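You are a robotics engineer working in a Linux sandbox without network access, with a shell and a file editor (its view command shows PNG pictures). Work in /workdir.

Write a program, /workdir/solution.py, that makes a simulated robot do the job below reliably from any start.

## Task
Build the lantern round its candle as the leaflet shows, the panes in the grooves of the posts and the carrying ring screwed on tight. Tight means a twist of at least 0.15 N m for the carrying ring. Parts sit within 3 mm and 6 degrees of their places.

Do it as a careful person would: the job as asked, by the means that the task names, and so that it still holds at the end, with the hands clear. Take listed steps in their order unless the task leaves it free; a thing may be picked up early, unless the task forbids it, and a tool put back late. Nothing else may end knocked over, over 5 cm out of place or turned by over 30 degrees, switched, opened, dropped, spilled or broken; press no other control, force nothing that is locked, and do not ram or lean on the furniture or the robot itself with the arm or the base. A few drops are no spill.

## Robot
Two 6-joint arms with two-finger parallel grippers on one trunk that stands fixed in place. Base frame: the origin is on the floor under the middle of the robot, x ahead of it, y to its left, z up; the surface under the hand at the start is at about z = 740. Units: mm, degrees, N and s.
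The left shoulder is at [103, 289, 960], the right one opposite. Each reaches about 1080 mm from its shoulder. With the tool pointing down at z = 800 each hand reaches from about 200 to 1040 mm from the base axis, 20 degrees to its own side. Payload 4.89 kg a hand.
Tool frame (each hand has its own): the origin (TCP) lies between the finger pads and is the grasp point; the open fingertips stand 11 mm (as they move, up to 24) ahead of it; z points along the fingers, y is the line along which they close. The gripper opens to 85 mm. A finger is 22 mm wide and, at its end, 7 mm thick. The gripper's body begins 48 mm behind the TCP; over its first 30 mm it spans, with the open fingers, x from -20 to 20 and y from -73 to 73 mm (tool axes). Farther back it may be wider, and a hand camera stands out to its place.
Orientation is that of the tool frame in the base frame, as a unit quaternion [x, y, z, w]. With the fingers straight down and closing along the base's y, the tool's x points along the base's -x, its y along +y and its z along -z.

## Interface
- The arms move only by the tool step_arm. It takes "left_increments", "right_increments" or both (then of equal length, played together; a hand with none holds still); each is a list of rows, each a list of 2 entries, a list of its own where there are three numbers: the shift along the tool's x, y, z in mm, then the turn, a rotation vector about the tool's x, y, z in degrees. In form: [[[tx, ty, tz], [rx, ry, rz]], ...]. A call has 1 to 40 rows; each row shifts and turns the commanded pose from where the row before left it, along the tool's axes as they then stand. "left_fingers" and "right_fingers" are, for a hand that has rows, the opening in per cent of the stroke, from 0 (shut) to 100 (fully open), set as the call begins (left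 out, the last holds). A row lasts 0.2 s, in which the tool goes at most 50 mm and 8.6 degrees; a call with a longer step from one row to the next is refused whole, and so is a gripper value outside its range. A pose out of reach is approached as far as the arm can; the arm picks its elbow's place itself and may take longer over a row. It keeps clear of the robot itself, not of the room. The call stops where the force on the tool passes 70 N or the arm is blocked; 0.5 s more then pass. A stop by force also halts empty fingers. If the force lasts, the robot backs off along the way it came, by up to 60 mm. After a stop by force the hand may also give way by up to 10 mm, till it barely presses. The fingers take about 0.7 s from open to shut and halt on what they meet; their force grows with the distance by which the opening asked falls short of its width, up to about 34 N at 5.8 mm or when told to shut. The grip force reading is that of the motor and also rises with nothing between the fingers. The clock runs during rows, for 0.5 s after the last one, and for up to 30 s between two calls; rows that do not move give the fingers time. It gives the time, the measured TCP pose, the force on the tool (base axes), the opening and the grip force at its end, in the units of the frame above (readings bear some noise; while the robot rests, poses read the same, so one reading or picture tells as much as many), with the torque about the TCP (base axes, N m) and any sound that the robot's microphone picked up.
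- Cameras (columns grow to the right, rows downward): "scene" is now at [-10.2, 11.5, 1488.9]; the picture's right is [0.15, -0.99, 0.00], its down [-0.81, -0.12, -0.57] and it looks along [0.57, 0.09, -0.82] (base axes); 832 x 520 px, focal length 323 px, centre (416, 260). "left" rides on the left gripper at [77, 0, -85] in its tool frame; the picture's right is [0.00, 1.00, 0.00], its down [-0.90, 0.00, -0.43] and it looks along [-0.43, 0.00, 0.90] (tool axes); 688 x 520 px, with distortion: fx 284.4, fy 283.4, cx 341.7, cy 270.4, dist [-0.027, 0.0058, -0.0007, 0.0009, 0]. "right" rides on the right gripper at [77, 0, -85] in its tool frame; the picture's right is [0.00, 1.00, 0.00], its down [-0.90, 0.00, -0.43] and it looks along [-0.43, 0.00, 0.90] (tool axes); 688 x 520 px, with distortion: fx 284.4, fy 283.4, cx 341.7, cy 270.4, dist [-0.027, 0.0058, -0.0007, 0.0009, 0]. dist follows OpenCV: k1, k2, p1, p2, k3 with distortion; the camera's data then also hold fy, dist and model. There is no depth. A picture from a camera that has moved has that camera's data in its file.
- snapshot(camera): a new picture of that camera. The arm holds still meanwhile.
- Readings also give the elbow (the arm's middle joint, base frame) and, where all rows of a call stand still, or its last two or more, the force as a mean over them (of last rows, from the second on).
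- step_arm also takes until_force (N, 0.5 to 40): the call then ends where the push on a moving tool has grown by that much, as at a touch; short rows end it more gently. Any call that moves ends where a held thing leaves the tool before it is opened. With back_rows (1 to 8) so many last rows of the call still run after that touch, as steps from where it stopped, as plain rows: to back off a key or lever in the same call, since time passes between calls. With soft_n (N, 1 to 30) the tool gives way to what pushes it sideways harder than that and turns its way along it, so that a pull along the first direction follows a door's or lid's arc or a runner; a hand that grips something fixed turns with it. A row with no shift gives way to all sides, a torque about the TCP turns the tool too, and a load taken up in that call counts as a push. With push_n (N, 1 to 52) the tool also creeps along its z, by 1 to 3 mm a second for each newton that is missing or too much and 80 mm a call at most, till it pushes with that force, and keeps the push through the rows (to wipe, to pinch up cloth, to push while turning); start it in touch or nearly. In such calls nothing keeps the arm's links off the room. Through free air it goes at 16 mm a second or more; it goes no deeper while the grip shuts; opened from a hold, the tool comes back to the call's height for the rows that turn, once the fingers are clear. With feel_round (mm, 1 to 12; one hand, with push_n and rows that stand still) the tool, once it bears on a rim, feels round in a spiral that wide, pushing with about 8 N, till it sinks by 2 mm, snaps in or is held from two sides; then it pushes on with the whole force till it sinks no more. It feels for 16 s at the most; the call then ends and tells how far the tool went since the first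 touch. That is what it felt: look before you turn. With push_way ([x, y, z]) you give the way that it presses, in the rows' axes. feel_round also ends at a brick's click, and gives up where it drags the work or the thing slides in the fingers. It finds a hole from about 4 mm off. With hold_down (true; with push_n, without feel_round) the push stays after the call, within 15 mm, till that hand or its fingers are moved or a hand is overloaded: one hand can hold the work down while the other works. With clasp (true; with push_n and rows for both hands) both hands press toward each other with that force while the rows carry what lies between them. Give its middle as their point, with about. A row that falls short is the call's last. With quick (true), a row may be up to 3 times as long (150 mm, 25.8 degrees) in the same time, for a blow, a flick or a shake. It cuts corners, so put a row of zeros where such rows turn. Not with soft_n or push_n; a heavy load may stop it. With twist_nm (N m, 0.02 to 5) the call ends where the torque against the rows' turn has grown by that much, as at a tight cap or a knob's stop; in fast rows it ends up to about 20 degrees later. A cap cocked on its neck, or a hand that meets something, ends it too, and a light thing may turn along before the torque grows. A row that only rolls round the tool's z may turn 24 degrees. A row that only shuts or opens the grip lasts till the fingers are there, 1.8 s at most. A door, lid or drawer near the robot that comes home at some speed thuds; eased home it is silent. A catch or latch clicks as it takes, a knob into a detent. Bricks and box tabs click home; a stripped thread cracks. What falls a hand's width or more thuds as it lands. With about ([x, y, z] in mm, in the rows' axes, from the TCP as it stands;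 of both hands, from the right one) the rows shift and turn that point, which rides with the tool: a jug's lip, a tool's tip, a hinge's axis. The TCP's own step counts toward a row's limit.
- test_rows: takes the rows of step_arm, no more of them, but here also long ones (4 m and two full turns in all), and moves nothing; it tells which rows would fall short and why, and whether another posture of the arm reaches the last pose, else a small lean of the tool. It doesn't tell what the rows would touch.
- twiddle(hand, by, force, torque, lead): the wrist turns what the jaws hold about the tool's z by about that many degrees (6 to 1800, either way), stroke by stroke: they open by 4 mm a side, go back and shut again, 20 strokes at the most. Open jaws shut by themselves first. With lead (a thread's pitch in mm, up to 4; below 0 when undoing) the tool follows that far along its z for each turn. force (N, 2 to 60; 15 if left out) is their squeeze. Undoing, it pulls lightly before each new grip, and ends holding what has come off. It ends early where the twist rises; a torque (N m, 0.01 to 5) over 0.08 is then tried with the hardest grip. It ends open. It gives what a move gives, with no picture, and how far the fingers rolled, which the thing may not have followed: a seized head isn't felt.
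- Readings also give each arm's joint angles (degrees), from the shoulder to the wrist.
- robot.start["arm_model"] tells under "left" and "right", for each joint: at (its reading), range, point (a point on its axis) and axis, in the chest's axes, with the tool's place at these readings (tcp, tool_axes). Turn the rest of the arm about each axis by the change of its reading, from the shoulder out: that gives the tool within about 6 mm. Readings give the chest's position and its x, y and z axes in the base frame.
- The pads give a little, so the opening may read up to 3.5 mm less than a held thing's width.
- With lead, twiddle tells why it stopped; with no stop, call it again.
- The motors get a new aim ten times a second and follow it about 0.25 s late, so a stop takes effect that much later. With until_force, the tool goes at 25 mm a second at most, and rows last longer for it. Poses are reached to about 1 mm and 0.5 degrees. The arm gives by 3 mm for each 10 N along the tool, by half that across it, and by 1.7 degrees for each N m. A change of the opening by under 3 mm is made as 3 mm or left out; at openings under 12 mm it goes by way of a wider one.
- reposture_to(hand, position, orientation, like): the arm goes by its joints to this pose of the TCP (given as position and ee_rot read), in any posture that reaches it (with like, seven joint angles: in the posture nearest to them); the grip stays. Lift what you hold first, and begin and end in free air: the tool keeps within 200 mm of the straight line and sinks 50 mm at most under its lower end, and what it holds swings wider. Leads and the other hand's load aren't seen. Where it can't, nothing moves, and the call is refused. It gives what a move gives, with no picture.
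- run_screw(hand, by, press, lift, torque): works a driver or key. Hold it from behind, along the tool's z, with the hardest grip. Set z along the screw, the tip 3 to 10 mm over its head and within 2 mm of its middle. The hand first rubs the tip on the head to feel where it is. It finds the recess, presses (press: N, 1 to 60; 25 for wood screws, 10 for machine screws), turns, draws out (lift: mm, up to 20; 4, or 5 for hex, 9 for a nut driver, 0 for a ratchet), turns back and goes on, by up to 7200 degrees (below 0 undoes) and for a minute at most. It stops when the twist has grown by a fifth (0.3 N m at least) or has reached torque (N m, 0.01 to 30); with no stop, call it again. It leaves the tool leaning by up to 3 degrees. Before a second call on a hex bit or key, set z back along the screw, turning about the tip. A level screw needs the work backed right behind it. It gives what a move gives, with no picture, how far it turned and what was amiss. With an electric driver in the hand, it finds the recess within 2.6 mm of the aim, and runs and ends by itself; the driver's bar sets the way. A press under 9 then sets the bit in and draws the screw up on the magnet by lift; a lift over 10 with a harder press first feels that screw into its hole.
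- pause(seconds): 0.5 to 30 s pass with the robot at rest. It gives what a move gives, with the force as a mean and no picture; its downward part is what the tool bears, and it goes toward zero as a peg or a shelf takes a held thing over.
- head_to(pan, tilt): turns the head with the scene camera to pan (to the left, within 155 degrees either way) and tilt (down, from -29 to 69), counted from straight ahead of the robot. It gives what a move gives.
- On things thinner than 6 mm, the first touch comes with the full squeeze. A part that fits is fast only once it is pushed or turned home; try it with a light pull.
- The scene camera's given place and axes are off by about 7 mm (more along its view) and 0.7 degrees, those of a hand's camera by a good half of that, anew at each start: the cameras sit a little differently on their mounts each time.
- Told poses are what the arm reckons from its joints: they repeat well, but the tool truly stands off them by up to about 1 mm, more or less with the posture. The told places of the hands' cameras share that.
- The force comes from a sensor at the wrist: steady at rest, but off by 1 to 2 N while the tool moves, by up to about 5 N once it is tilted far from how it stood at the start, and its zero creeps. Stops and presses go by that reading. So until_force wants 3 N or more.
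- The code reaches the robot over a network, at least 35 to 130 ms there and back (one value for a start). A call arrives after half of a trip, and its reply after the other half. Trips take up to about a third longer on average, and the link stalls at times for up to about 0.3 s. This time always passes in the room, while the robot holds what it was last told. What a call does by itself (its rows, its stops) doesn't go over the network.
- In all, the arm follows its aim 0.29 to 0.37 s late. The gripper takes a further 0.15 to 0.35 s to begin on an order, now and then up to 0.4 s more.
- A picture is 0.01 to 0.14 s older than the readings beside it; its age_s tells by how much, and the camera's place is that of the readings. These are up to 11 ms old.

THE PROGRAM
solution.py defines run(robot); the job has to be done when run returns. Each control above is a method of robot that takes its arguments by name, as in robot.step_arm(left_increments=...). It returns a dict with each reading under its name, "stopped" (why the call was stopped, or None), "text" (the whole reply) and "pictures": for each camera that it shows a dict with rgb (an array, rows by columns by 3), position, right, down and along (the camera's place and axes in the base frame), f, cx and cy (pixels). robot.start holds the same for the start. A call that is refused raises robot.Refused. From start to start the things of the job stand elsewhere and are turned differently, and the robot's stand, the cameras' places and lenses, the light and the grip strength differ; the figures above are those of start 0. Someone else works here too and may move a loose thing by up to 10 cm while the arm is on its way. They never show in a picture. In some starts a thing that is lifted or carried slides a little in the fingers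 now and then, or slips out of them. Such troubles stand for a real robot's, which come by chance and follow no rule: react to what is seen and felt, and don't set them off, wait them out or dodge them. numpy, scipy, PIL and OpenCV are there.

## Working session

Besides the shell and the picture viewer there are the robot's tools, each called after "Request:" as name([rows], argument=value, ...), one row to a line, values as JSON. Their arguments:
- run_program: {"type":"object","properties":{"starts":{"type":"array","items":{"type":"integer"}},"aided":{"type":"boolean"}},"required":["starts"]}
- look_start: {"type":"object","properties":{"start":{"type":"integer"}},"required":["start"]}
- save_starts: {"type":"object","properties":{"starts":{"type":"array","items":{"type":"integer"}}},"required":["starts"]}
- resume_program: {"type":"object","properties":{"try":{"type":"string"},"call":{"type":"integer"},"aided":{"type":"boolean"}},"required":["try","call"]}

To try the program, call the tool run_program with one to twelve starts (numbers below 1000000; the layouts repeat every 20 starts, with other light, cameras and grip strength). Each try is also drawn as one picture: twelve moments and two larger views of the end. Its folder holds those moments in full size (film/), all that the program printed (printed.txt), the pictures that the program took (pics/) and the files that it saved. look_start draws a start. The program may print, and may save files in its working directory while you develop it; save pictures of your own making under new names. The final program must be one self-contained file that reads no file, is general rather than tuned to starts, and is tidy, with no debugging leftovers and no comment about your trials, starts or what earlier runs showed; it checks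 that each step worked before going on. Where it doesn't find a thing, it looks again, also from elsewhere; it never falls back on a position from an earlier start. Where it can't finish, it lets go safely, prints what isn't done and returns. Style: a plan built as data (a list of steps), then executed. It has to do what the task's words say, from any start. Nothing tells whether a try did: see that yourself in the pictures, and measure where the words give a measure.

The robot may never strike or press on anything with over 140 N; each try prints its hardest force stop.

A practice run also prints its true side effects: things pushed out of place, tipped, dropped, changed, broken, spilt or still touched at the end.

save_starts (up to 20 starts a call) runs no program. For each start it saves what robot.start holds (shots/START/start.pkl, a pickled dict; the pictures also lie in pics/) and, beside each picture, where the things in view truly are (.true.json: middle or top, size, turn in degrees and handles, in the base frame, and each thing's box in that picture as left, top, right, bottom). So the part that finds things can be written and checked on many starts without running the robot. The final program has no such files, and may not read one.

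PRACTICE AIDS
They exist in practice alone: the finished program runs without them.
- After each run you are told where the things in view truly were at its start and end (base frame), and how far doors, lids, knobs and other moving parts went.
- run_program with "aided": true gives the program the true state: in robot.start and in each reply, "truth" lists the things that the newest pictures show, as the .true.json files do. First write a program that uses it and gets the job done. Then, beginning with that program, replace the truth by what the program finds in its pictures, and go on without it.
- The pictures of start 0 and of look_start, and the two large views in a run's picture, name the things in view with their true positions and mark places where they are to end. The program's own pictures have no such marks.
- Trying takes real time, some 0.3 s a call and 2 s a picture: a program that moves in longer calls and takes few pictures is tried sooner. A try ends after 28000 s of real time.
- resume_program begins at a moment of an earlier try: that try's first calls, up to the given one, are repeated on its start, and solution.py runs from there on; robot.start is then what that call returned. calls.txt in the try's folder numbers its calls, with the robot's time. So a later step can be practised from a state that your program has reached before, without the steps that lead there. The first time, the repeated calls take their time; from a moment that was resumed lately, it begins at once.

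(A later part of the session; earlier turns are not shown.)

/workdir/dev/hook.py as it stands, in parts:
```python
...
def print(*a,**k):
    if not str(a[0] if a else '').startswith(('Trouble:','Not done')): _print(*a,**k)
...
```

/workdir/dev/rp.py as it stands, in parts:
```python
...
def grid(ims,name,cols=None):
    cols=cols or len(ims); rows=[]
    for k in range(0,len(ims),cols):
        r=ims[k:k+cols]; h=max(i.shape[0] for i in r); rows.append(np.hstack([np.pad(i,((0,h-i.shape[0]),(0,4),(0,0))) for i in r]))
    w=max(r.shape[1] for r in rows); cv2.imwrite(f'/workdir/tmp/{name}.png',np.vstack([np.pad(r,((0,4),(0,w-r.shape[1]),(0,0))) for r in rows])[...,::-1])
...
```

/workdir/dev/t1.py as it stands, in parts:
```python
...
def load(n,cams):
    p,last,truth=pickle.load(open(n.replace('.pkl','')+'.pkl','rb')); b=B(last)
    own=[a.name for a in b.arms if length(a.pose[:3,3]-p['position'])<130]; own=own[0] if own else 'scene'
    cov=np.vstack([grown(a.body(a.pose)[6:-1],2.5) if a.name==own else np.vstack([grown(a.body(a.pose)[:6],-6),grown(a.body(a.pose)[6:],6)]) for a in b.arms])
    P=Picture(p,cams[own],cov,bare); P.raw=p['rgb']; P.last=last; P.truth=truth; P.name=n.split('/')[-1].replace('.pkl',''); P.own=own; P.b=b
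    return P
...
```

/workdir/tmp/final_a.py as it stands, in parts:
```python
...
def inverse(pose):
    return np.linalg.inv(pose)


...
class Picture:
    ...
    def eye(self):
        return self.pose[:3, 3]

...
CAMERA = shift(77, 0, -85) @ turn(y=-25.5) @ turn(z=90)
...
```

```bash
cd /workdir; cat src/e_bench.py src/b_models.py
```

```text
# ---------------------------------------------------------------- the bench: what is where

class Bench:
    def __init__(self, robot):
        self.robot, self.readings = robot, robot.start
        self.arms = [Arm(self, 'left'), Arm(self, 'right')]
        self.head, self.wary = Camera(), False
        self.table = box((400, 1000), (-600, 600), (715, 740))    # rough, until it is measured
        self.base, self.leaflet = Thing('base', BASE), Thing('leaflet', LEAFLET)
        posts, panes = Thing('post holder', POST_HOLDER), Thing('pane holder', PANE_HOLDER)
        self.holders = {POST: posts, PANE: panes}
        self.things = [
            self.leaflet, posts, panes, self.base,
            Thing('roof', ROOF), Thing('candle', CANDLE), Thing('vent hood', HOOD),
            Thing('carrying ring', RING, KINDS[RING].rests[1]),
            *[Thing('post', POST, slot, support=posts, slack=SLOTTED[POST]) for slot in SLOTS[POST]],
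            *[Thing('pane', PANE, slot, support=panes, slack=SLOTTED[PANE]) for slot in SLOTS[PANE]]]
        for thing in self.things:
            thing.pose = shift(z=self.level) @ thing.pose

    def call(self, control, **arguments):
        try:
            reply = getattr(self.robot, control)(**arguments)
        except self.robot.Refused as refusal:
            raise Trouble(f'{control} was refused: {refusal}') from None
        if 'left_position' in reply:
            self.readings = reply
        return reply

    @property
    def level(self):
        return top(self.table)

    def known(self, *but):
        return [thing for thing in self.things if thing.found and thing not in but]

    def riders(self, thing):
        """What stands in or on a thing."""
        on_it = [other for other in self.things if other.support is thing]
        return on_it + [rider for other in on_it for rider in self.riders(other)]

    def obstacles(self, arm, ignore=()):
        """Boxes round all that the arm has to keep off, the room behind and beside the table included.

        The other arm, if ignored, counts as parked. While a part is lost, all low room counts as taken.
        """
        low, high = corners(self.table).min(0), corners(self.table).max(0)
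        room = [shift(z=-1.5) @ self.table,
                box((high[0] + 40, high[0] + 200), (-1500, 1500), (0, 2000)),
                box((0, 1500), (high[1] + 250, high[1] + 400), (0, 2000)),
                box((low[0], 1500), (-1500, low[1] - 100), (0, 950))]
        if self.wary:
            room += [shift(z=LITTER - 20) @ self.table, self.base.pose @ centred(150, 150, (0, 290))]
        things = [grown(thing.boxes, 12 if thing.shape is LEAFLET else 0)
                  for thing in self.known(arm.load, *ignore)]
        other = arm.other.body(arm.other.parking[0] if arm.other in ignore else arm.other.pose)
        return np.vstack([room, *things, grown(other, 8)])

    # ---- pictures

    def picture(self, arm=None):
        """A new picture from a hand's camera or from the head's."""
        name = arm.name if arm else 'scene'
        data = self.call('snapshot', camera=name)['pictures'][name]
        covers = []
        for each in self.arms:
            body = each.body(each.pose)
            covers += [grown(body[6:-1], 2.5)] if each is arm else [grown(body[:6], -13), grown(body[6:], 4)]
        return Picture(data, arm.camera if arm else self.head, np.vstack(covers), self.bare_table)

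    def bare_table(self, eye):
        spots = moved(self.table, np.c_[RANDOM.uniform(-0.93, 0.93, (3000, 2)), np.ones(3000)])
        for thing in self.known():
            spots = spots[~behind(grown(thing.boxes, 6), eye, spots)]
        return spots

    def viewpoint(self, arm, points, distance, yaw=None, lean=0, subject=(), keep_off=(), worker=None):
        """A tool pose near the one described from which the camera has the points in sight.

        What the other hand holds at the pose worker is not to be seen edge on.
        """
        yaw = heading(np.cross(arm.aim[:3, 1], UP)) if yaw is None else yaw
        options = list(itertools.product(range(-180, 180, 20), (-20, 0, 15, 30, 45, 60), (0, 30, 70, 120)))
        poses = np.array([shift(*points.mean(0)) @ turn(z=yaw + swing) @ DOWN @ turn(y=-tilt - 14)
                          @ shift(z=-distance - extra) @ turn(y=14) @ shift(*-CAMERA[:3, 3])
                          for swing, tilt, extra in options])
        costs = np.array([abs(swing) / 2 + 2 * abs(tilt - lean) + extra for swing, tilt, extra in options])
        costs += 0 if worker is None else 500 * edge_on(poses, worker)
        clear = np.flatnonzero(arm.room(poses, STROKE, keep_off=keep_off) > 22)
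        if not len(clear):
            raise Trouble(f'the {arm.name} hand finds no place to look from')
        covers = np.vstack([keep_off[0] if len(keep_off) else arm.other.body(arm.other.pose),
                            *[thing.boxes for thing in self.known(*subject)]])
        best = clear[np.argsort(costs[clear])[:40]]
        hidden = np.array([behind(covers, (pose @ CAMERA)[:3, 3], points).mean() for pose in poses[best]])
        return poses[best[np.argmin(costs[best] + 250 * hidden)]]

    def look(self, arm, thing, distance, yaw=None, lean=0):
        points = moved(thing.pose, thing.shape.skin[0][:40])
        arm.travel(self.viewpoint(arm, points, distance, yaw, lean, [thing]), STROKE)
        return self.picture(arm)

    # ---- finding and checking

    def move(self, thing, pose):
        """Notes a thing's new pose, and that of whatever it bears."""
        for rider in self.riders(thing):
            rider.pose = pose @ inverse(thing.pose) @ rider.pose
        thing.pose = pose

    def in_view(self, thing, pictures):
        """The share of a thing's near side that the best of the pictures should show."""
        at, normal, _ = (values[:150] for values in thing.shape.skin)
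        at, normal = moved(thing.pose, at), normal @ thing.pose[:3, :3].T
        return max(in_sight(picture, at[(normal * (picture.eye - at)).sum(1) > 0], self.known(thing)).mean()
                   for picture in pictures)

    def candidates(self, thing, pictures, rests, tumbled=False):
        """The poses in which the pictures may show a thing, with what it bears, each with its marks."""
        riders = self.riders(thing)
        shape = together(thing, riders) if riders else thing.shape
        others = self.known(thing, *riders)
        slack = TUMBLED if tumbled else PROPPED if shape is LEAFLET else STANDING
        search = Search(pictures, shape, others, self.table)
        for pose in search.tumbled(rests) if tumbled else search.at_rest(rests):
            trial = Thing(thing.name, shape, pose, slack=slack)
            trial.pose, marks = polish(pictures, trial, others, slack, trial.pivot)
            yield trial, marks

    def adopt(self, thing, trial):
        self.move(thing, least_turned(trial.pose @ thing.shape.alike, thing.pose))
        thing.slack, thing.support = trial.slack, trial.support
        for each in (thing, *self.riders(thing)):
            each.found = True

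    def confirm(self, thing, pictures, slack=None):
        """Measures a thing near its known pose; tells whether it is there."""
        pose, marks = measure(pictures, thing, self.known(thing), slack)
        if marks.worst > 0.5:
            self.move(thing, pose)
        return marks.worst > 0.5

    def locate(self, thing, pictures):
        """Measures a thing where it was, and if it shows badly there, looks for it all over the pictures."""
        trials = []
        if thing.found:
            pose, marks = measure(pictures, thing, self.known(thing))
            trials.append((replace(thing, pose=pose), marks))
        if not trials or marks.worst < 0.72 and not thing.support:
            trials += self.candidates(thing, pictures, [shift(*-thing.pose[:2, 3], -self.level) @ thing.pose])
        trial, marks = max(trials, key=lambda entry: entry[1].merit, default=(None, Marks()))
        if marks.worst > 0.48:
            self.adopt(thing, trial)
        return marks.worst > 0.48

    def review(self, pictures, *but):
        """Checks every loose thing that the pictures show well, and finds those that have moved."""
        for thing in self.known(*[arm.load for arm in self.arms], *but):
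            if not thing.support and self.in_view(thing, pictures) > 0.6:
                self.locate(thing, pictures)

    def homes(self, part):
        """The part as it would stand in each free slot of its holder."""
        holder = self.holders.get(part.shape)
        for slot in SLOTS.get(part.shape, ()):
            pose = holder.pose @ slot
            if all(length((other.pose @ shift(*other.foot) - pose)[:3, 3]) > 10 for other in self.riders(holder)):
                yield replace(part, pose=pose, support=holder, slack=SLOTTED[part.shape])

    def free_spots(self, part):
        """A few spots of the table with room round them, near the part but away from where it lies."""
        spots = moved(self.table, np.c_[RANDOM.uniform(-0.8, 0.8, (400, 2)), np.ones(400)])
        spots = nudge(np.pad(spots, ((0, 0), (0, 3))))
        room = clearance(spots[:, None] @ centred(2, 2, (0, 200)), np.vstack([each.boxes for each in self.known(part)]),
                         part.shape.radius + 110)
        way = length((spots[:, :3, 3] - part.middle)[:, :2])
        fine = (room > part.shape.radius + 10) & (way > 50)
        return spots[fine][np.argsort((way + np.abs(spots[:, 0, 3] - 480) - 8 * room)[fine])[:24:4]]

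    def views(self, thing, points, distance, angles):
        """Pictures of the points from several sides, taken by the nearest free hand."""
        arm = min((arm for arm in self.arms if not arm.load), key=lambda arm: length(arm.shoulder - points.mean(0)))
        arm.other.park()
        pictures = []
        for yaw, lean in angles:
            arm.travel(self.viewpoint(arm, points, distance, yaw, lean, [thing]), STROKE)
            pictures.append(self.picture(arm))
        return pictures

    def hunt(self, thing, hints=()):
        """Finds a lost thing: first round the spot where it last was, then anywhere on the table.

        Hints are places where it may have landed; one that is high up adds a floor that it may lie on.
        """
        rests = KINDS[thing.shape].rests if thing.shape in KINDS else [UPRIGHT]
        last = np.clip(moved(inverse(self.table), thing.middle[None]), (-0.8, -0.8, 4), (0.8, 0.8, 4))
        heights = [hint.pose[2, 3] - self.level for hint in hints]
        floors = [0, *[height for height in heights if height > 100]]
        near = self.views(thing, moved(self.table, last) + circle(70, 0, 12), 370, [(0, 0), (70, 30), (-70, 30)])
        for pictures in itertools.chain([near], ([picture] for picture in self.sweep())):
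            others = self.known(thing, *self.riders(thing))
            trials = [(replace(hint, pose=pose), marks) for hint in (*hints, *self.homes(thing))
                      for pose, marks in [measure(pictures, hint, others)]]
            trials += self.candidates(thing, pictures, rests)
            if thing.shape in KINDS and max((marks.worst for _, marks in trials), default=0) < 0.75:
                for floor in floors:
                    trials += self.candidates(thing, pictures, shift(z=floor) @ [*rests, UPRIGHT], tumbled=True)
            for trial, marks in sorted(trials, key=lambda entry: -entry[1].merit)[:2]:
                if marks.worst > 0.28 and self.inspect(thing, trial, pictures):
                    return
        raise Stuck(f'the {thing.name} is not found')

    def inspect(self, thing, trial, pictures):
        """Looks closely at what may be the thing, and adopts it if it is. Only this tells the hood's sides apart."""
        close = self.views(thing, moved(trial.pose, trial.shape.skin[0][:40]), 270, [(30, 15), (-60, 30)])
        others = self.known(thing, *self.riders(thing))
        fits = [measure(close + pictures, replace(trial, pose=trial.pose @ side), others)
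                for side in (HOOD_SIDES if thing.shape is HOOD else [UPRIGHT])]
        trial.pose, marks = max(fits, key=lambda entry: entry[1].merit + 0.01 * entry[0][2, 2])
        if marks.worst > 0.5:
            self.adopt(thing, trial)
        return marks.worst > 0.5

    def sweep(self):
        """Pictures of the whole table: from the head, then from the hands, place by place."""
        for arm in self.arms:
            arm.park()
        yield self.picture()
        for x, y in [(-0.4, -0.2), (-0.4, 0.3), (-0.5, -0.6), (0.3, 0.1), (-0.5, 0.7), (0.3, -0.5), (0.3, 0.6)]:
            yield from self.views(None, moved(self.table, np.array([[x, y, 1.0]])), 420, [(0, 0)])

    def measure_table(self, picture):
        green = cv2.morphologyEx((picture.materials[GREEN] > 0.6).astype(np.uint8), cv2.MORPH_OPEN, np.ones((7, 7)))
        _, labels, stats, _ = cv2.connectedComponentsWithStats(green)
        if len(stats) < 2:
            raise Trouble('the table is not seen')
        pixels = np.argwhere(labels == 1 + stats[1:, cv2.CC_STAT_AREA].argmax())[::5, ::-1]
        low, high = np.percentile(picture.on_level(pixels, self.level), (0.05, 99.95), axis=0)
        self.table = box((low[0] + 18, high[0]), (low[1], high[1]), (self.level - 25, self.level))

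    def calibrate(self, arm):
        """Finds where a hand's camera truly sits, from views all round the base."""
        base, pictures = self.base, []
        arm.other.park()
        overview = self.look(arm, base, 400, 0)
        if not self.locate(base, [overview]):
            raise Trouble('the base is not where it was seen')
        for distance, yaw, lean in ((200, 0, 0), (200, -45, 30), (170, -100, 0), (290, -100, 30),
                                    (170, 60, 30), (290, 110, 0)):
            pictures.append(self.look(arm, base, distance, yaw * arm.side, lean))
            if len(pictures) == 1:
                self.confirm(base, pictures, (4, 4, 5, 0.3, 0.3, 2))
            fit(pictures, [base], [Freedom(base, (4, 4, 2, 0.3, 0.3, 2), base.pose), Freedom(arm.camera, (4, 0.5))],
                self.known(), 9.0)
        fit(pictures, [base], [Freedom(base, (4, 4, 2, 0.2, 0.2, 2), base.pose), Freedom(arm.camera, (6, 1)),
                               *[Freedom(picture, (0.4, 0.05)) for picture in pictures]], self.known(), 2.0)
        if sorted(agreement([picture], base, self.known()).worst for picture in pictures)[1] < 0.6:
            arm.camera.pose = np.eye(4)
            raise Trouble(f'the views of the base from the {arm.name} hand disagree')
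        return base.pose, overview

    def survey(self):
        """Finds all things, and the true places of the cameras."""
        for arm in self.arms:
            arm.park()
        self.call('head_to', pan=0, tilt=55)
        scene = self.picture()
        self.measure_table(scene)
        missing = [thing for thing in self.things if not thing.support]
        for picture in itertools.chain([scene], self.sweep()):
            missing = [thing for thing in missing if not self.locate(thing, [picture])]
            if not missing:
                break
        if not self.base.found:
            raise Trouble('the base is not found')
        places, overviews = zip(*[self.calibrate(arm) for arm in self.arms])
        middle = swept(*places, [0.5])[0]
        for arm, place in zip(self.arms, places):
            arm.camera.offset = shift(*(middle - place)[:3, 3])
            arm.aim = arm.camera.offset @ arm.aim
        rise = shift(z=middle[2, 3] - self.level)
        self.table = rise @ self.table
        for thing in self.known():
            thing.pose = rise @ thing.pose
        self.base.pose = middle
        self.review(overviews, self.base)
        sure = [thing for thing in self.known() if thing.shape in (BASE, ROOF, CANDLE, POST_HOLDER, HOOD)]
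        for reach in (12.0, 3.0):
            fit([scene], sure, [Freedom(self.head, (7, 0.7))], self.known(), reach)
        self.measure_table(scene)
        for thing in self.known():
            if not thing.support and (thing.shape is LEAFLET or self.in_view(thing, overviews) <= 0.6):
                self.locate(thing, [scene])


# ---------------------------------------------------------------- the lantern kit

CORNERS = list(itertools.product((-50, 50), repeat=2))
POST_ENDS = (UPRIGHT, shift(z=164) @ DOWN)
PANE_ENDS = (UPRIGHT, shift(z=139) @ DOWN)
HOOD_SIDES = (UPRIGHT, shift(z=11) @ DOWN)

BASE = Shape(
    [block(IRON, centred(132, 132, (2.5, 26))),
     *hoop(BRASS, 26.1, itertools.product((0, 4.3), (26, 33.4)))],
    [centred(132, 132, (0, 26)), *octagon(60, (26, 34))], spun(90),
    [rectangle(9, 9, 26) + (x, y, 0) for x, y in CORNERS])

CANDLE = Shape(
    [lathed(WAX, (25, 1), (25, 67.5), (23.6, 70.2)), lathed(BRASS, (1, 70.2), (3.8, 76), (1, 88))],
    [*octagon(50, (0, 70)), centred(6, 6, (70, 89))], spun(30))

POST = Shape(
    [block(IRON, centred(16, 16, (12, 152))), block(IRON, centred(8, 8, (0, 164)))],
    [centred(16, 16, (12, 152)), centred(8, 8, (0, 164))], [end @ spin for end in POST_ENDS for spin in spun(90)])

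PANE = Shape(
    [block(BRASS, shift(x) @ centred(7.5, 4, (0, 139))) for x in (-41.25, 41.25)]
    + [block(BRASS, centred(75, 4, z)) for z in ((0, 4.3), (134.7, 139))]
    + [block(BRASS, centred(2.8, 3.5, (4.3, 134.7))), block(BRASS, centred(75, 3.5, (68.1, 70.9))),
       block(GLASS, centred(76, 1, (4, 135)))],
    [centred(90, 4, (0, 139))], [end @ spin for end in PANE_ENDS for spin in spun(180)])

ROOF = Shape(
    [block(IRON, centred(132, 132, (0, 15))),
     Solid(IRON, np.vstack([rectangle(118.6, 118.6, 15), rectangle(118.6, 118.6, 17), rectangle(37, 37, 38)])),
     lathed(IRON, (17, 38), (17, 58)), lathed(BRASS, (3, 58), (3, 76))],
    [centred(132, 132, (0, 16)), centred(110, 110, (16, 23)), centred(84, 84, (23, 31)),
     centred(54, 54, (31, 38)), centred(34, 34, (38, 58)), centred(6, 6, (58, 77))], spun(90))

HOOD = Shape(
    [lathed(BRASS, (26, 0), (26, 8), (3.7, 11))],
    octagon(52, (0, 10)), spun(30), [circle(3.7, 11, 12)])

EYE = shift(z=29) @ turn(x=90)
RING = Shape(
    [lathed(BRASS, (11.7, 0), (11.7, 9.3)), *hoop(BRASS, 15.8, circle(3.5, 0, 12)[:, :2], EYE)],
    [centred(22, 22, (0, 10)), centred(37, 7, (10, 47))], spun(180), pitch=3.0)

POST_HOLDER = Shape([block(WOOD, centred(190, 60, (0, 28)))], [centred(190, 60, (0, 28))], spun(180))
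PANE_HOLDER = Shape([block(WOOD, centred(120, 180, (0, 24)))], [centred(120, 180, (0, 24))], spun(180))

SLOTS = {POST: [shift(x, 0, 16) for x in (-72, -24, 24, 72)], PANE: [shift(0, y, 8) for y in (-66, -22, 22, 66)]}

SHEET = shift(-96) @ turn(y=27)
LEAFLET = Shape(
    [block(PAPER, SHEET @ centred(3, 420, (0, 297)))],
    [SHEET @ centred(10, 424, (0, 300)), box((0, 100), (-212, 212), (0, 200))], pitch=6.0)


@dataclass(eq=False)
class Grip:
    """The tool's pose in a part's frame, the part's width there, and how awkward that is."""
    pose: np.ndarray
    width: float
    cost: float


def grips(width, spins, height, leans=(0,), backs=(0,), aside=0, ends=(UPRIGHT,), cost=0):
    """Grips on a spot at that height: the tool leans from the part's axis, stands back from the spot and aside."""
    return [Grip(end @ shift(z=height) @ turn(z=spin) @ DOWN @ turn(y=sign * lean) @ shift(-sign * aside, 0, -back),
                 width, cost + 2 * lean + 12 * back)
            for end, spin, lean, back in itertools.product(ends, spins, leans, backs)
            for sign in ((1, -1) if lean else (1,))]


def resting(shape, *turns):
    """The shape's poses on a level top when it is turned in these ways."""
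    return [shift(z=-moved(pose, shape.points)[:, 2].min()) @ pose for pose in turns]


@dataclass
class Kind:
    """How one sort of part lies, is held and goes home."""
    rests: list     # its poses on a level top, the handiest first
    grips: list
    gape: float     # how much wider than the part the fingers open
    reach: float    # the straight way onto the grip
    depth: float    # the straight way into its place
    mouth: float    # how much of that way it may catch on a rim
    push: float
    play: tuple     # how far it may sit off in the fingers: along and round the tool's x, y and z


ALL_ROUND, FOUR_WAYS, TWO_WAYS = range(0, 360, 15), range(0, 360, 90), (0, 180)
PANE_EDGES = ([end @ shift(x) for end in PANE_ENDS for x in (0, -22, 22)]
              + [shift(z=z) @ turn(y=side) @ shift(z=-94) for side in (-90, 90) for z in (25, 69.5, 114)])
KINDS = {
    CANDLE: Kind([UPRIGHT, *resting(CANDLE, turn(y=-90))],
                 grips(50, ALL_ROUND, 56) + grips(50, ALL_ROUND, 48, (20, 45, 65, 90), (4, 12)),
                 gape=20, reach=65, depth=7.5, mouth=5, push=5, play=(1.5, 0.8, 4, 0.5, 2, 0.1)),
    POST: Kind(resting(POST, turn(y=-90)),
               grips(16, FOUR_WAYS, 129, ends=POST_ENDS)
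               + grips(16, FOUR_WAYS, 135, (20, 45, 65), (0, 8, 14, 18, 20, 22), 5, POST_ENDS)
               + [grip for height in (82, 101, 120, 140)
                  for grip in grips(16, FOUR_WAYS, height, (90,), (0, 8, 14, 17, 19), 0, POST_ENDS)],
               gape=14, reach=75, depth=12, mouth=6, push=5, play=(1.5, 0.8, 4, 0.2, 1.5, 0.03)),
    PANE: Kind(resting(PANE, turn(x=90)),
               grips(4, TWO_WAYS, 130, ends=PANE_ENDS)
               + grips(4, TWO_WAYS, 130, (0, 25, 50), (0, 9, 17), ends=PANE_EDGES, cost=80),
               gape=13, reach=50, depth=152, mouth=19, push=6, play=(2, 0.8, 3, 0.3, 1.5, 0.2)),
    ROOF: Kind([UPRIGHT], grips(34, ALL_ROUND, 64) + grips(34, ALL_ROUND, 51, (15, 30), (13, 17), -4),
               gape=18, reach=55, depth=12, mouth=6, push=8, play=(1.5, 0.8, 3, 0.5, 2, 3)),
    HOOD: Kind(list(HOOD_SIDES),
               grips(52, ALL_ROUND, 5, backs=(17,), ends=HOOD_SIDES)
               + grips(52, ALL_ROUND, 5, (15, 30), (17.5, 19), -6, HOOD_SIDES),
               gape=18, reach=40, depth=18, mouth=10, push=5, play=(1.5, 0.8, 2, 1, 2, 0.1)),
    RING: Kind(resting(RING, UPRIGHT, turn(y=-102.6) @ turn(z=90)),
               grips(7, TWO_WAYS, 39)
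               + [grip for leans, aside in (((57, 67, 78), 6.3), ((90, 103), 0), ((120, 138), -6.3))
                  for grip in grips(38, (90, 270), 29, leans, (17.5, 18.5, 19.5), aside)],
               gape=16, reach=50, depth=4, mouth=3, push=3, play=(1.5, 0.8, 2, 0.3, 3, 0.2)),
}
```

```bash
cd /workdir; cat dev/rp.py dev/hook.py dev/res.sh dev/build.sh; ls runs | tail -20; cat runs/037_start106/printed.txt | head -40
```

```text
"""Offline: rebuild the job at a call of a logged run."""
import os, pickle, glob, sys
os.environ['REPLAY']='1'
src=''.join(open(f).read() for f in sorted(glob.glob('/workdir/src/*.py')))+open('/workdir/dev/hook.py').read()
exec(compile(src,'sol','exec'),globals())
def unpack(o):
    o=dict(o); o['pictures']={c:{**p,'rgb':cv2.imdecode(p['rgb'],cv2.IMREAD_UNCHANGED)} for c,p in (o.get('pictures') or {}).items()}; return o
class Fake:
    class Refused(Exception): pass
    def __init__(s,log,n):
        s.log,s.n=log,n; s.start=unpack(log[0][2])
    def __getattr__(s,name):
        def f(**k):
            s.n+=1; e=s.log[s.n]
            assert e[0]==name,(s.n,e[0],name)
            if e[2].get('truth'): G.truth=e[2]['truth']
            return unpack(e[2])
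        return f
_L={}
def logof(run):
    if run not in _L: _L[run]=pickle.load(open(f'/workdir/runs/{run}/log.pkl','rb'))
    return _L[run]
def at(run,n):
    """job as it was just before call n+1"""
    log,states=logof(run)
    job=Job(Fake(log,n)); restore(job,states[n]); G.job=None
    job.bench.readings=next(e[2] for e in log[n::-1] if isinstance(e[2],dict) and 'left_position' in e[2])
    return job
def snaps(run): return [(i,e[1]) for i,e in enumerate(logof(run)[0]) if e[0]=='snapshot']
def pic(run,n,job=None):
    j=at(run,n-1); cam=logof(run)[0][n][1]
    arm={'left':j.bench.arms[0],'right':j.bench.arms[1]}.get(cam)
    return j.bench.picture(arm)
def overlay(p,things,others=(),crop=None,scale=2,reach=None,gain=1.0):
    im=np.clip(p.rgb*gain,0,255).astype(np.uint8)
    if crop is None:
        px=np.vstack([p.project(moved(t.pose,t.shape.points)) for t in things]); lo=np.maximum(px.min(0)-15,0).astype(int); hi=np.minimum(px.max(0)+15,im.shape[1::-1]).astype(int); crop=(*lo,*hi)
    x0,y0,x1,y1=crop; im=cv2.resize(im[y0:y1,x0:x1],None,fx=scale,fy=scale,interpolation=cv2.INTER_CUBIC)
    for t in things:
        e=visible_edges(p,t,others)
        for q,o in zip(p.project(e[0]),e[3]):
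            cv2.circle(im,tuple((((q-(x0,y0))+0.5)*scale-0.5).round().astype(int).tolist()),1,(255,0,0) if o else (0,255,255),-1)
    return im
def grid(ims,name,cols=None):
    cols=cols or len(ims); rows=[]
    for k in range(0,len(ims),cols):
        r=ims[k:k+cols]; h=max(i.shape[0] for i in r); rows.append(np.hstack([np.pad(i,((0,h-i.shape[0]),(0,4),(0,0))) for i in r]))
    w=max(r.shape[1] for r in rows); cv2.imwrite(f'/workdir/tmp/{name}.png',np.vstack([np.pad(r,((0,4),(0,w-r.shape[1]),(0,0))) for r in rows])[...,::-1])
def why(arm,pose,opening=None):
    b=arm.bench
    body=arm.body(pose[None],opening,arm.carried())[0]
    names=['table','wall','left','right']+['w1','w2']*b.wary+[t.name for t in b.known(arm.load) for _ in t.shape.boxes]+['other%d'%i for i in range(16)]
    obs=b.obstacles(arm)
    g=separations(body,obs)
    i,j=np.unravel_index(g.argmin(),g.shape)
    return f'easy {arm.posture(pose)[0]} roll {arm.posture(pose)[1]:.0f} gap {g.min():.1f} box {i} {names[j]}'


# ======== development hooks ========
import pickle, time, traceback, functools, os
np.set_printoptions(suppress=True, precision=1, linewidth=220)
TN={'battery candle':CANDLE,'corner post':POST,'framed pane':PANE,'lantern roof':ROOF,'vent hood':HOOD,'carrying ring':RING,'pane holder':PANE_HOLDER,'post holder':POST_HOLDER,'leaflet':LEAFLET,'lantern base':BASE}
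class G: n=0; t=0; truth=[]; job=None; log=[]; states={}; depth=0
_print=print
def print(*a,**k):
    if not str(a[0] if a else '').startswith(('Trouble:','Not done')): _print(*a,**k)
def P(*a):
    line=f'[{G.n:3d} {G.t:5.0f}] '+' '.join(map(str,a))
    if os.environ.get('REPLAY') or str(a[0])[:2] in ('!!','en','BA','RE','##') or getattr(G,'loud',0): print(line[:170],flush=True)
    if not os.environ.get('REPLAY'): open('dev.txt','a').write(line+'\n')
def six(p): return np.r_[p[:3,3],rotation_vector(p)]
def tr(thing):
    T=[t for t in G.truth if TN[t['name']] is thing.shape]
    if not T: return ''
    t=min(T,key=lambda t:length(thing.middle-t['centre'])); return f" true {t['centre']} tilt {t['tilt']} d={thing.middle-t['centre']}"
class Rec:
    def __init__(s,r): s._r=r; s.start=r.start; s.Refused=r.Refused; G.log.append(('start',None,pack(r.start)))
    def __getattr__(s,name):
        def f(**k):
            G.n+=1
            try: o=getattr(s._r,name)(**k)
            except s.Refused as e: G.log.append((name,None,str(e))); P('REFUSED',e); raise
            if o.get('truth'): G.truth=o['truth']
            G.t=o.get('time_s',G.t); G.log.append((name,k.get('camera'),pack(o),k))
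            if o.get('stopped') and 'as much as was asked' not in o['stopped']: P('STOP',o['stopped'][:110])
            if o.get('sound') or o.get('sounds'): P('SOUND',o.get('sound') or o.get('sounds'))
            return o
        return f
def pack(o):
    o=dict(o); o['pictures']={c:{**p,'rgb':cv2.imencode('.png',np.asarray(p['rgb']))[1]} for c,p in (o.get('pictures') or {}).items()}; return o
def wrap(cls,name,before=None,after=None):
    f=getattr(cls,name)
    @functools.wraps(f)
    def g(*a,**k):
        if before:
            m=before(*a,**k)
            if m: P(m)
        try: r=f(*a,**k)
        except Trouble as e:
            if not getattr(e,'shown',0): e.shown=1; P(f'!! {name}: {type(e).__name__} {e}')
            raise
        if after:
            m=after(r,*a,**k)
            if m: P(m)
        return r
    setattr(cls,name,g)
_agree=agreement
def agreement(pictures,thing,others):
    G.agree=_agree(pictures,thing,others); return G.agree
G.agree=Marks(); G.marks=[]
_measure=measure
def measure(pictures,thing,others,*a,**k):
    r=_measure(pictures,thing,others,*a,**k); G.agree=r[1]; G.marks.append(r[1]); return r
MK=lambda m: f'{m.colours:.2f}/{m.outline:.2f}/{m.clarity:.2f}'
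AG=lambda: MK(G.agree)
def state(job):
    b=job.bench; ix=lambda t: None if t is None else b.things.index(t)
    return dict(table=b.table,head=vars(b.head).copy(),things=[(t.pose,t.found,ix(t.support),t.slack) for t in b.things],arms=[dict(aim=a.aim,cam=vars(a.camera).copy(),load=ix(a.load),hold=a.hold,w=a.held_width) for a in b.arms],placed={PLAN.index(s):ix(t) for s,t in job.placed.items()},wary=b.wary,carry=(c:=job.hands.carry) and (b.arms.index(c.arm),ix(c.part),vars(c.grip).copy(),c.goal))
def restore(job,s):
    b=job.bench; th=lambda i: None if i is None else b.things[i]
    b.table=s['table']; vars(b.head).update(s['head'])
    for t,(p,f,u,k) in zip(b.things,s['things']): t.pose,t.found,t.support,t.slack=p,f,th(u),k
    for a,d in zip(b.arms,s['arms']): a.aim=d['aim']; vars(a.camera).update(d['cam']); a.load=th(d['load']); a.hold=d['hold']; a.held_width=d['w']
    c=s.get('carry'); job.hands.carry=c and Carry(b.arms[c[0]],th(c[1]),Grip(**c[2]),c[3]); b.wary=s.get('wary',False)
    job.placed={PLAN[k]:th(i) for k,i in s['placed'].items()}
def _b_call(b,control,**k):
    if G.job: G.states[G.n]=state(G.job)
wrap(Bench,'call',_b_call)
_init=Job.__init__
def _ji(s,robot): _init(s,robot); G.job=s
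Job.__init__=_ji
wrap(Bench,'locate',before=lambda b,t,pics: setattr(G,'was',t.middle),after=lambda r,b,t,pics,*a,**k: f'locate {t.name} {r} {len(pics)}p {t.middle} z.z={t.pose[2,2]:.2f}{tr(t)}' if (G.n>8 and length(G.was-t.middle)>5 or not r) else None)
_cand=Bench.candidates
def _c2(b,t,pics,rests,tumbled=False):
    r=list(_cand(b,t,pics,rests,tumbled))
    if G.n>8: P(f' cand {t.name} {len(pics)}p tumbled={tumbled}',' | '.join(f'{MK(m)} {x.middle.round()} {x.pose[2,2]:.2f}' for x,m in sorted(r,key=lambda e:-e[1].merit)[:2]))
    return r
Bench.candidates=_c2
wrap(Bench,'hunt',before=lambda b,t,*a: f'hunt {t.name} from {t.middle}',after=lambda r,b,t,*a: f'## hunted {t.name} {AG()} {t.middle} z.z={t.pose[2,2]:.2f} in {t.support and t.support.name}{tr(t)}')
wrap(Bench,'confirm',after=lambda r,b,t,pics,*a,**k: f'confirm {t.name} NO {AG()} {t.middle}{tr(t)}' if not r else f'confirm {t.name} weak {AG()}' if G.agree.worst<.62 else None)
wrap(Bench,'calibrate',after=lambda r,b,a: f'cal {a.name} {np.round(six(a.camera.pose),2)} base {six(r[0])}')
wrap(Bench,'survey',after=lambda r,b: f'survey head {six(b.head.pose)} table {corners(b.table).min(0)} {corners(b.table).max(0)} leaflet {six(b.things[0].pose)}')
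wrap(Job,'do',before=lambda j,s: f'== {s.title}')
wrap(Hands,'sight',after=lambda r,j,t,pics: f'sight {MK(G.marks[-1])} {t.middle} tilt {angle(t.pose[:3,2],UP):.1f}{tr(t)}')
wrap(Hands,'grasp',before=lambda j,c: f'take {c.arm.name} {c.part.name} cost {c.grip.cost:.0f} tool tilt {angle((c.part.pose@c.grip.pose)[:3,2],-UP):.0f}',after=lambda r,j,c: f'held {c.arm.opening} F {c.arm.reading("grip_force")} {six(c.arm.hold@c.grip.pose)}')
_fit=fit
def fit(pictures,things,freedoms,*a,**k):
    _fit(pictures,things,freedoms,*a,**k); G.fitted=things[-1].pose; G.pics=pictures
def _rel(arm,pose,g):
    t=arm.load; d=inverse(arm.pose)@pose; return np.r_[(moved(d,t.foot[None])-moved(g,t.foot[None]))[0],rotation_vector(d@inverse(g))]
wrap(Hands,'measure_load',after=lambda r,j,arm,pics,g,*x: f'in hand seen {_rel(arm,G.fitted,g)} used {_rel(arm,arm.load.pose,g)[:3]} ag {MK(_agree(G.pics,replace(arm.load,pose=G.fitted),j.bench.known(arm.load)))}{tr(arm.load)}')
def _mb(j,arm,seat): G.base=j.bench.base.pose
wrap(Job,'look_at_lantern',_mb,lambda r,j,arm,seat: f'BASE MOVED {six(j.bench.base.pose)}' if j.bench.base.pose is not G.base else None)
wrap(Arm,'feel',after=lambda r,a,goal,force,*x,**k: f'feel {"touch" if r else "free"} z {a.pose[2,3]:.1f} left {length(goal[:3,3]-a.pose[:3,3]):.1f} F {a.reading("wrist_force")}' if r or a.load else None)
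wrap(Hands,'lower',after=lambda r,h,c,p,d,pr: None if r else f'miss {p}')
wrap(Hands,'sound',before=lambda h,c: setattr(G,'z',c.part.pose[2,3]),after=lambda r,h,c: f'sounded {c.part.pose[2,3]-G.z:.1f} tips {bottom(c.arm.pose@hand_boxes(c.grip.width))-h.bench.level-c.part.pose[2,3]+G.z:.1f}')
wrap(Job,'straighten',before=lambda j,a: '## straighten')
wrap(Hands,'lay',before=lambda h,t,*a: f'lay {t.name}')
wrap(Hands,'hand_over',before=lambda h,t,*a: f'## hand over {t.name}')
wrap(Job,'check',after=lambda r,j,s,t,pics: f'check {r} {MK(G.marks[-2])} free {MK(G.marks[-1])}{tr(t)}')
wrap(Arm,'follow',after=lambda r,a,path,*x,**k: f'twist {a.reading("moment")[2]:.2f} roll {a.posture(a.pose)[1]:.0f} z {a.pose[2,3]:.1f} o {a.opening}' if k.get('rest')==2 or 'twist_nm' in k else None)
for _c,_n in ((Arm,'travel'),(Arm,'park'),(Arm,'line'),(Job,'set_in'),(Job,'screw'),(Job,'fetch'),(Job,'watch'),(Job,'find_lost')): wrap(_c,_n)
_run=run
def run(robot):
    t0=time.time()
    try: (globals().get('dev_run') or _run)(Rec(robot))
    except Exception: traceback.print_exc(file=__import__('sys').stdout)
    finally:
        if not os.environ.get('REPLAY'): pickle.dump((G.log,G.states),open('log.pkl','wb'))
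        P('end; placed',G.job and len(G.job.placed),'real',round(time.time()-t0),'cpu',round(time.process_time()))
def resumed(robot,run,n):
    import glob
    log,states=pickle.load(open(f'/workdir/runs/{run}/log.pkl','rb'))
    last=next(e[2] for e in log[n::-1] if isinstance(e[2],dict) and 'left_position' in e[2])
    robot.start={**log[0][2],**last}
    G.log[:]=log[:n+1]; G.states.update({k:v for k,v in states.items() if k<=n}); G.n=n
    job=Job(robot); restore(job,states[n]); return job
def execute(job):
    for step in PLAN:
        if step not in job.placed and not job.persist(job.do,step): break
    job.stand_down()
#!/bin/bash
# build a program that goes on from any of RUN:CALL ..., chosen by the robot's time
cd /workdir; cat > tmp/res.py <<F
def dev_run(robot):
    def off(e):
        run,n=e.split(':'); return min(abs(float(l.split()[1])-robot.start['time_s']) for l in open(f'/workdir/runs/{run}/calls.txt') if l.split()[0]==n)
    run,n=min('$*'.split(),key=off).split(':'); P('## resume',run,n)
    execute(resumed(robot,run,int(n)))
F
dev/build.sh tmp/res.py
#!/bin/bash
cd /workdir; if [ "$1" = final ]; then cat src/*.py > solution.py; else cat src/*.py dev/hook.py $@ > solution.py; fi
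python3 -c "import ast;ast.parse(open('/workdir/solution.py').read())" && wc -l solution.py
034_start69
034_start70
034_start71
035_start64
036_start66
037_start100
037_start101
037_start102
037_start103
037_start104
037_start105
037_start106
037_start107
037_start108
037_start109
037_start110
037_start111
038_start100
038_start106
038_start109
Trouble: the candle is not where it was seen
Trouble: the post slipped out of the fingers
Trouble: the left arm finds no clear way
Trouble: the left arm finds no clear way
Trouble: the left arm finds no clear way
Trouble: the left arm finds no clear way
Trouble: the left arm finds no clear way
Trouble: the left arm finds no clear way
Trouble: the left arm finds no clear way
Trouble: the left arm finds no clear way
Trouble: the left arm finds no clear way
Trouble: the left arm finds no clear way
Trouble: the left arm finds no clear way
Trouble: the post cannot be set down
Trouble: the post cannot be set down
Trouble: the post cannot be set down
Trouble: the post cannot be set down
Trouble: the post cannot be set down
Trouble: the post cannot be set down
Trouble: the post cannot be set down
Trouble: the post cannot be set down
Trouble: the post cannot be set down
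Trouble: the post cannot be set down
Trouble: the post cannot be set down
Trouble: the post cannot be set down
Not done: stand the far left post in its socket; stand the near left post in its socket; slide the right pane down its grooves; slide the far pane down its grooves; slide the near pane down its grooves; slide the left pane down its grooves; set the roof on the posts; put the vent hood over the stud; screw the carrying ring on tight
```

```bash
cd /workdir; sed -n 115,200p runs/037_start106/calls.txt | cut -c1-200; ls runs/037_start106 runs/037_start106/pics | head -70; cat src/a_geometry.py | sed -n 1,140p
```

```text
115 299.8 s step_arm
116 299.9 s snapshot
117 300.0 s snapshot
118 308.0 s step_arm
119 308.1 s snapshot
120 311.9 s step_arm
121 311.9 s snapshot
122 313.6 s step_arm
123 319.3 s step_arm
124 320.8 s step_arm
125 323.8 s step_arm
126 326.9 s step_arm
127 329.0 s step_arm
128 333.5 s step_arm
129 335.5 s step_arm
130 335.5 s snapshot
131 339.0 s step_arm
132 339.1 s snapshot
133 341.7 s step_arm
134 341.8 s snapshot
135 356.3 s step_arm
136 356.3 s snapshot
137 361.2 s step_arm
138 361.3 s snapshot
139 366.2 s step_arm
140 370.2 s step_arm
141 374.7 s step_arm
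142 374.8 s snapshot
143 385.1 s step_arm
144 385.2 s snapshot
145 386.7 s step_arm
146 392.6 s step_arm
147 394.1 s step_arm
148 395.4 s step_arm
149 396.8 s step_arm
150 399.9 s step_arm
151 403.2 s step_arm
152 409.3 s step_arm
153 415.2 s step_arm
154 418.9 s step_arm
155 422.3 s step_arm
156 426.0 s step_arm
157 429.4 s step_arm
158 433.2 s step_arm
159 436.5 s step_arm
160 440.2 s step_arm
161 443.5 s step_arm
162 447.2 s step_arm
163 450.6 s step_arm
164 454.3 s step_arm
165 457.6 s step_arm
166 461.3 s step_arm
167 464.7 s step_arm
168 468.4 s step_arm
169 471.9 s step_arm
170 475.7 s step_arm
171 479.0 s step_arm
172 482.8 s step_arm
173 486.1 s step_arm
174 492.5 s step_arm
175 492.5 s snapshot
176 494.6 s step_arm
177 497.0 s step_arm
178 498.3 s step_arm
179 499.1 s step_arm
180 501.6 s step_arm
181 503.9 s step_arm
182 505.4 s step_arm
183 505.4 s snapshot
184 507.5 s step_arm
185 509.9 s step_arm
186 511.2 s step_arm
187 512.0 s step_arm
188 514.7 s step_arm
189 516.9 s step_arm
190 518.4 s step_arm
191 518.5 s snapshot
192 520.5 s step_arm
193 522.9 s step_arm
194 524.2 s step_arm
195 525.0 s step_arm
196 525.9 s step_arm
197 526.7 s step_arm
198 529.2 s step_arm
199 530.2 s step_arm
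200 532.4 s step_arm
runs/037_start106:
calls.txt
film
film.png
pics
printed.txt
solution.py

runs/037_start106/pics:
000_left.json
000_left.png
000_right.json
000_right.png
000_scene.json
000_scene.png
005_scene.json
005_scene.png
008_left.json
008_left.png
010_left.json
010_left.png
013_left.json
013_left.png
015_left.json
015_left.png
018_left.json
018_left.png
021_left.json
021_left.png
023_left.json
023_left.png
027_right.json
027_right.png
030_right.json
030_right.png
032_right.json
032_right.png
035_right.json
035_right.png
037_right.json
037_right.png
040_right.json
040_right.png
042_right.json
042_right.png
048_right.json
048_right.png
051_right.json
051_right.png
057_right.json
057_right.png
059_right.json
059_right.png
062_right.json
062_right.png
064_right.json
064_right.png
067_right.json
067_right.png
072_right.json
072_right.png
075_right.json
075_right.png
082_right.json
082_right.png
083_left.json
083_left.png
092_right.json
092_right.png
093_left.json
"""Builds the lantern: candle, posts, panes, roof, vent hood and carrying ring.

Every part is a small solid model. It is found by its colour, measured by fitting the
model's edges to the hand cameras' pictures, and set in place by touch.
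Units: mm, degrees, N. Poses are 4 x 4 matrices in the robot's base frame.
"""
import itertools
from contextlib import suppress
from dataclasses import dataclass, field, replace
from functools import cached_property

import cv2
import numpy as np
from scipy.spatial import ConvexHull
from scipy.spatial.transform import Rotation

RANDOM = np.random.default_rng(0)
UP = np.array([0.0, 0.0, 1.0])


class Trouble(Exception):
    """A move or a check failed; the step is looked at afresh and tried again."""
    weight = 1


class Stuck(Trouble):
    """A trouble that trying again will hardly cure."""
    weight = 4


# ---------------------------------------------------------------- poses

def shift(x=0.0, y=0.0, z=0.0):
    pose = np.eye(4)
    pose[:3, 3] = x, y, z
    return pose


def turn(x=0.0, y=0.0, z=0.0):
    """The pose of a rotation vector."""
    pose = np.eye(4)
    pose[:3, :3] = cv2.Rodrigues(np.radians([x, y, z]))[0]
    return pose


def nudge(six):
    """The pose of a shift and a rotation vector, or a stack of them."""
    flat = np.reshape(six, (-1, 6))
    poses = np.tile(np.eye(4), (len(flat), 1, 1))
    poses[:, :3, 3] = flat[:, :3]
    poses[:, :3, :3] = Rotation.from_rotvec(flat[:, 3:], degrees=True).as_matrix()
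    return poses.reshape(*np.shape(six)[:-1], 4, 4)


def rotation_vector(pose):
    return Rotation.from_matrix(pose[..., :3, :3]).as_rotvec(degrees=True)


def inverse(pose):
    return np.linalg.inv(pose)


def moved(pose, points):
    """Points carried by a pose, or by each of a stack of poses."""
    return points @ np.swapaxes(pose[..., :3, :3], -1, -2) + pose[..., None, :3, 3]


def length(vector):
    return np.linalg.norm(vector, axis=-1)


def unit(vector):
    return vector / np.maximum(length(vector)[..., None], 1e-9)


def angle(a, b):
    return np.degrees(np.arccos(np.clip((unit(a) * unit(b)).sum(-1), -1, 1)))


def heading(vector):
    return np.degrees(np.arctan2(vector[1], vector[0]))


def spun(step):
    return np.array([turn(z=spin) for spin in range(0, 360, step)])


def least_turned(poses, like):
    return poses[length(rotation_vector(inverse(poses) @ like)).argmin()]


UPRIGHT, DOWN = np.eye(4), turn(y=180)


# ---------------------------------------------------------------- boxes, for keeping clear

def box(x, y, z):
    """A box from its three ranges: a pose whose axes are scaled to its half sizes."""
    ranges = np.array([x, y, z], float)
    return shift(*ranges.mean(1)) @ np.diag([*np.ptp(ranges, axis=1) / 2, 1])


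def centred(x, y, z):
    """A box of width x and y round the z axis, over the range z."""
    return box((-x / 2, x / 2), (-y / 2, y / 2), z)


def octagon(width, z):
    """Four boxes that wrap a round piece."""
    return [turn(z=spin) @ centred(width, 0.41 * width, z) for spin in (0, 45, 90, 135)]


def corners(cuboid):
    return moved(cuboid, np.array(list(itertools.product((-1.0, 1.0), repeat=3))))


def bottom(boxes):
    return corners(np.array(boxes))[..., 2].min()


def top(boxes):
    return corners(np.array(boxes))[..., 2].max()


def grown(boxes, margin):
    boxes = np.array(boxes, float)
    boxes[..., :3, :3] *= 1 + margin / np.linalg.norm(boxes[..., :3, :3], axis=-2, keepdims=True)
    return boxes


def beam(start, end, side, across, thick=None):
    """A box from start to end that is thick along side; each may be a stack."""
    start, end, side = np.broadcast_arrays(start, end, side)
    pose = np.zeros((*start.shape[:-1], 4, 4))
    axes = (side * (thick or across) / 2, np.cross(unit(end - start), side) * across / 2,
            (end - start) / 2, (start + end) / 2)
    pose[..., :3, :], pose[..., 3, 3] = np.stack(axes, -1), 1
    return pose
```

```bash
cd /workdir; cat > tmp/v.py <<'E'
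exec(open('/workdir/dev/rp.py').read())
import json
ims=[]
for n in (121,130,142,144,175,183):
    f=glob.glob(f'runs/037_start106/pics/{n:03d}_*.png')[0]
    ims.append(cv2.resize(cv2.imread(f)[...,::-1],None,fx=.8,fy=.8))
    d=json.load(open(f[:-3]+'json'))
    R=np.eye(4); R[:3,:3]=np.array([d['right'],d['down'],d['along']]).T; R[:3,3]=d['position']
    T=R@inverse(CAMERA)
    print(n,f[-9:],T[:3,3],'z',np.round(T[:3,2],2).tolist(),'x',np.round(T[:3,0],2).tolist())
grid(ims,'a',3)
E
python3 tmp/v.py; grep -n "==\|take" runs/038_start106/dev.txt | head -20
```

```text
5:[ 33    72] == set the candle in the ring of the base
6:[ 35    88] take right candle cost 0 tool tilt 0
15:[ 55   125] == stand the far right post in its socket
16:[ 57   134] take left post cost 0 tool tilt 0
25:[ 78   175] == stand the near right post in its socket
26:[ 80   184] take left post cost 0 tool tilt 0
35:[100   222] == stand the far left post in its socket
36:[100   222] take left post cost 0 tool tilt 0
45:[120   262] == stand the near left post in its socket
46:[120   262] take left post cost 0 tool tilt 0
55:[142   302] == slide the right pane down its grooves
56:[144   313] take left pane cost 0 tool tilt 0
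65:[164   358] == slide the far pane down its grooves
66:[164   358] take left pane cost 0 tool tilt 0
75:[185   403] == slide the near pane down its grooves
76:[187   412] take left pane cost 0 tool tilt 0
85:[207   459] == slide the left pane down its grooves
86:[207   459] take left pane cost 0 tool tilt 0
95:[229   504] == set the roof on the posts
96:[231   513] take right roof cost 0 tool tilt 0Traceback (most recent call last):
  File "/workdir/tmp/v.py", line 5, in <module>
    f=glob.glob(f'runs/037_start106/pics/{n:03d}_*.png')[0]
      ~~~~~~~~~~~~~~~~~~~~~~~~~~~~~~~~~~~~~~~~~~~~~~~~~~^^^
IndexError: list index out of range
```

View /workdir/tmp/a.png

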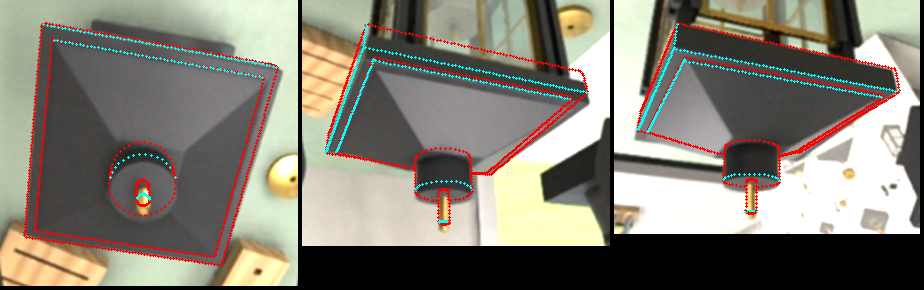

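```bash
cd /workdir; ls runs/037_start106/pics/*.png | sed 's/.*\///' | tr '\n' ' ' | cut -c1-1500
```

```text
000_left.png 000_right.png 000_scene.png 005_scene.png 008_left.png 010_left.png 013_left.png 015_left.png 018_left.png 021_left.png 023_left.png 027_right.png 030_right.png 032_right.png 035_right.png 037_right.png 040_right.png 042_right.png 048_right.png 051_right.png 057_right.png 059_right.png 062_right.png 064_right.png 067_right.png 072_right.png 075_right.png 082_right.png 083_left.png 092_right.png 093_left.png 098_left.png 1008_left.png 1018_left.png 101_left.png 1027_left.png 1036_left.png 1044_left.png 1051_left.png 1060_left.png 1071_left.png 1080_left.png 108_left.png 1090_left.png 109_right.png 1101_left.png 1109_left.png 1119_left.png 1127_left.png 1136_left.png 1146_left.png 1156_left.png 1165_left.png 1175_left.png 1183_left.png 118_left.png 1192_left.png 119_right.png 1201_left.png 1210_left.png 1221_left.png 1229_left.png 1238_left.png 1246_left.png 124_left.png 1258_left.png 1265_left.png 126_left.png 1275_left.png 1283_left.png 1292_left.png 1300_left.png 1310_left.png 1320_left.png 1329_left.png 1337_left.png 1346_left.png 134_left.png 1354_left.png 135_right.png 1363_left.png 1374_left.png 1382_left.png 1389_left.png 1396_left.png 1404_left.png 1415_left.png 1423_left.png 1431_left.png 1440_left.png 144_left.png 1450_left.png 1459_left.png 145_right.png 1467_left.png 1475_left.png 147_left.png 1485_left.png 1493_left.png 149_left.png 1501_left.png 1509_left.png 1518_left.png 1527_left.png 1536_left.png 1546_left.png 1554_left.png 1563_left.png 1571_lef
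```

```bash
cd /workdir; cat > tmp/v.py <<'E'
exec(open('/workdir/dev/rp.py').read())
import json
fs=sorted(glob.glob('runs/037_start106/pics/*.png'),key=lambda f:int(f.split('/')[-1].split('_')[0]))
sn=[int(l.split()[0]) for l in open('runs/037_start106/calls.txt') if 'snapshot' in l]
fs=fs[3:]
ims=[]
for n,f in zip(sn,fs):
    if 114<n<192:
        d=json.load(open(f[:-3]+'json'))
        R=np.eye(4); R[:3,:3]=np.array([d['right'],d['down'],d['along']]).T; R[:3,3]=d['position']
        T=R@inverse(CAMERA)
        print(n,f[-13:],T[:3,3],'z',np.round(T[:3,2],2).tolist(),'x',np.round(T[:3,0],2).tolist())
        if n in (121,130,142,144,175,183): ims.append(cv2.resize(cv2.imread(f)[...,::-1],None,fx=.7,fy=.7))
grid(ims,'a',3)
E
python3 tmp/v.py
```

```text
116 /144_left.png [440.3 -98.7 958.9] z [-0.0, 0.0, -1.0] x [-1.0, 0.01, 0.0]
117 145_right.png [ 540.8 -183.7  969.9] z [-0.4, 0.58, -0.71] x [0.41, -0.58, -0.71]
119 /147_left.png [ 427.1  172.2 1004.8] z [0.0, 0.0, -1.0] x [0.02, 1.0, 0.0]
121 /149_left.png [403.3 175.  960.3] z [-0.01, -0.02, -1.0] x [0.16, 0.99, -0.02]
130 /159_left.png [ 515.3   37.1 1080.9] z [-0.0, 0.0, -1.0] x [-1.0, -0.0, 0.0]
132 /162_left.png [ 407.6  110.1 1008.4] z [0.43, -0.25, -0.87] x [-0.75, 0.43, -0.5]
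134 /164_left.png [ 485.1  175.  1008.4] z [0.17, -0.47, -0.86] x [-0.3, 0.81, -0.5]
136 /166_left.png [636.   10.8 948.4] z [-0.25, 0.05, -0.97] x [0.95, -0.17, -0.26]
138 /169_left.png [525.2 128.6 957.7] z [0.25, -0.43, -0.87] x [-0.43, 0.75, -0.5]
142 /173_left.png [677.9   3.  970.2] z [-0.38, 0.19, -0.91] x [-0.82, 0.4, 0.42]
144 /176_left.png [666.9 -18.7 836.3] z [-0.38, 0.19, -0.91] x [-0.81, 0.4, 0.42]
175 /211_left.png [382.6  57.8 954.5] z [0.02, 0.91, -0.42] x [-0.01, -0.42, -0.91]
183 /219_left.png [381.5  55.9 953.6] z [0.02, 0.9, -0.44] x [-0.01, -0.44, -0.9]
191 /228_left.png [382.1  55.8 954.6] z [0.02, 0.9, -0.44] x [-0.01, -0.44, -0.9]
```

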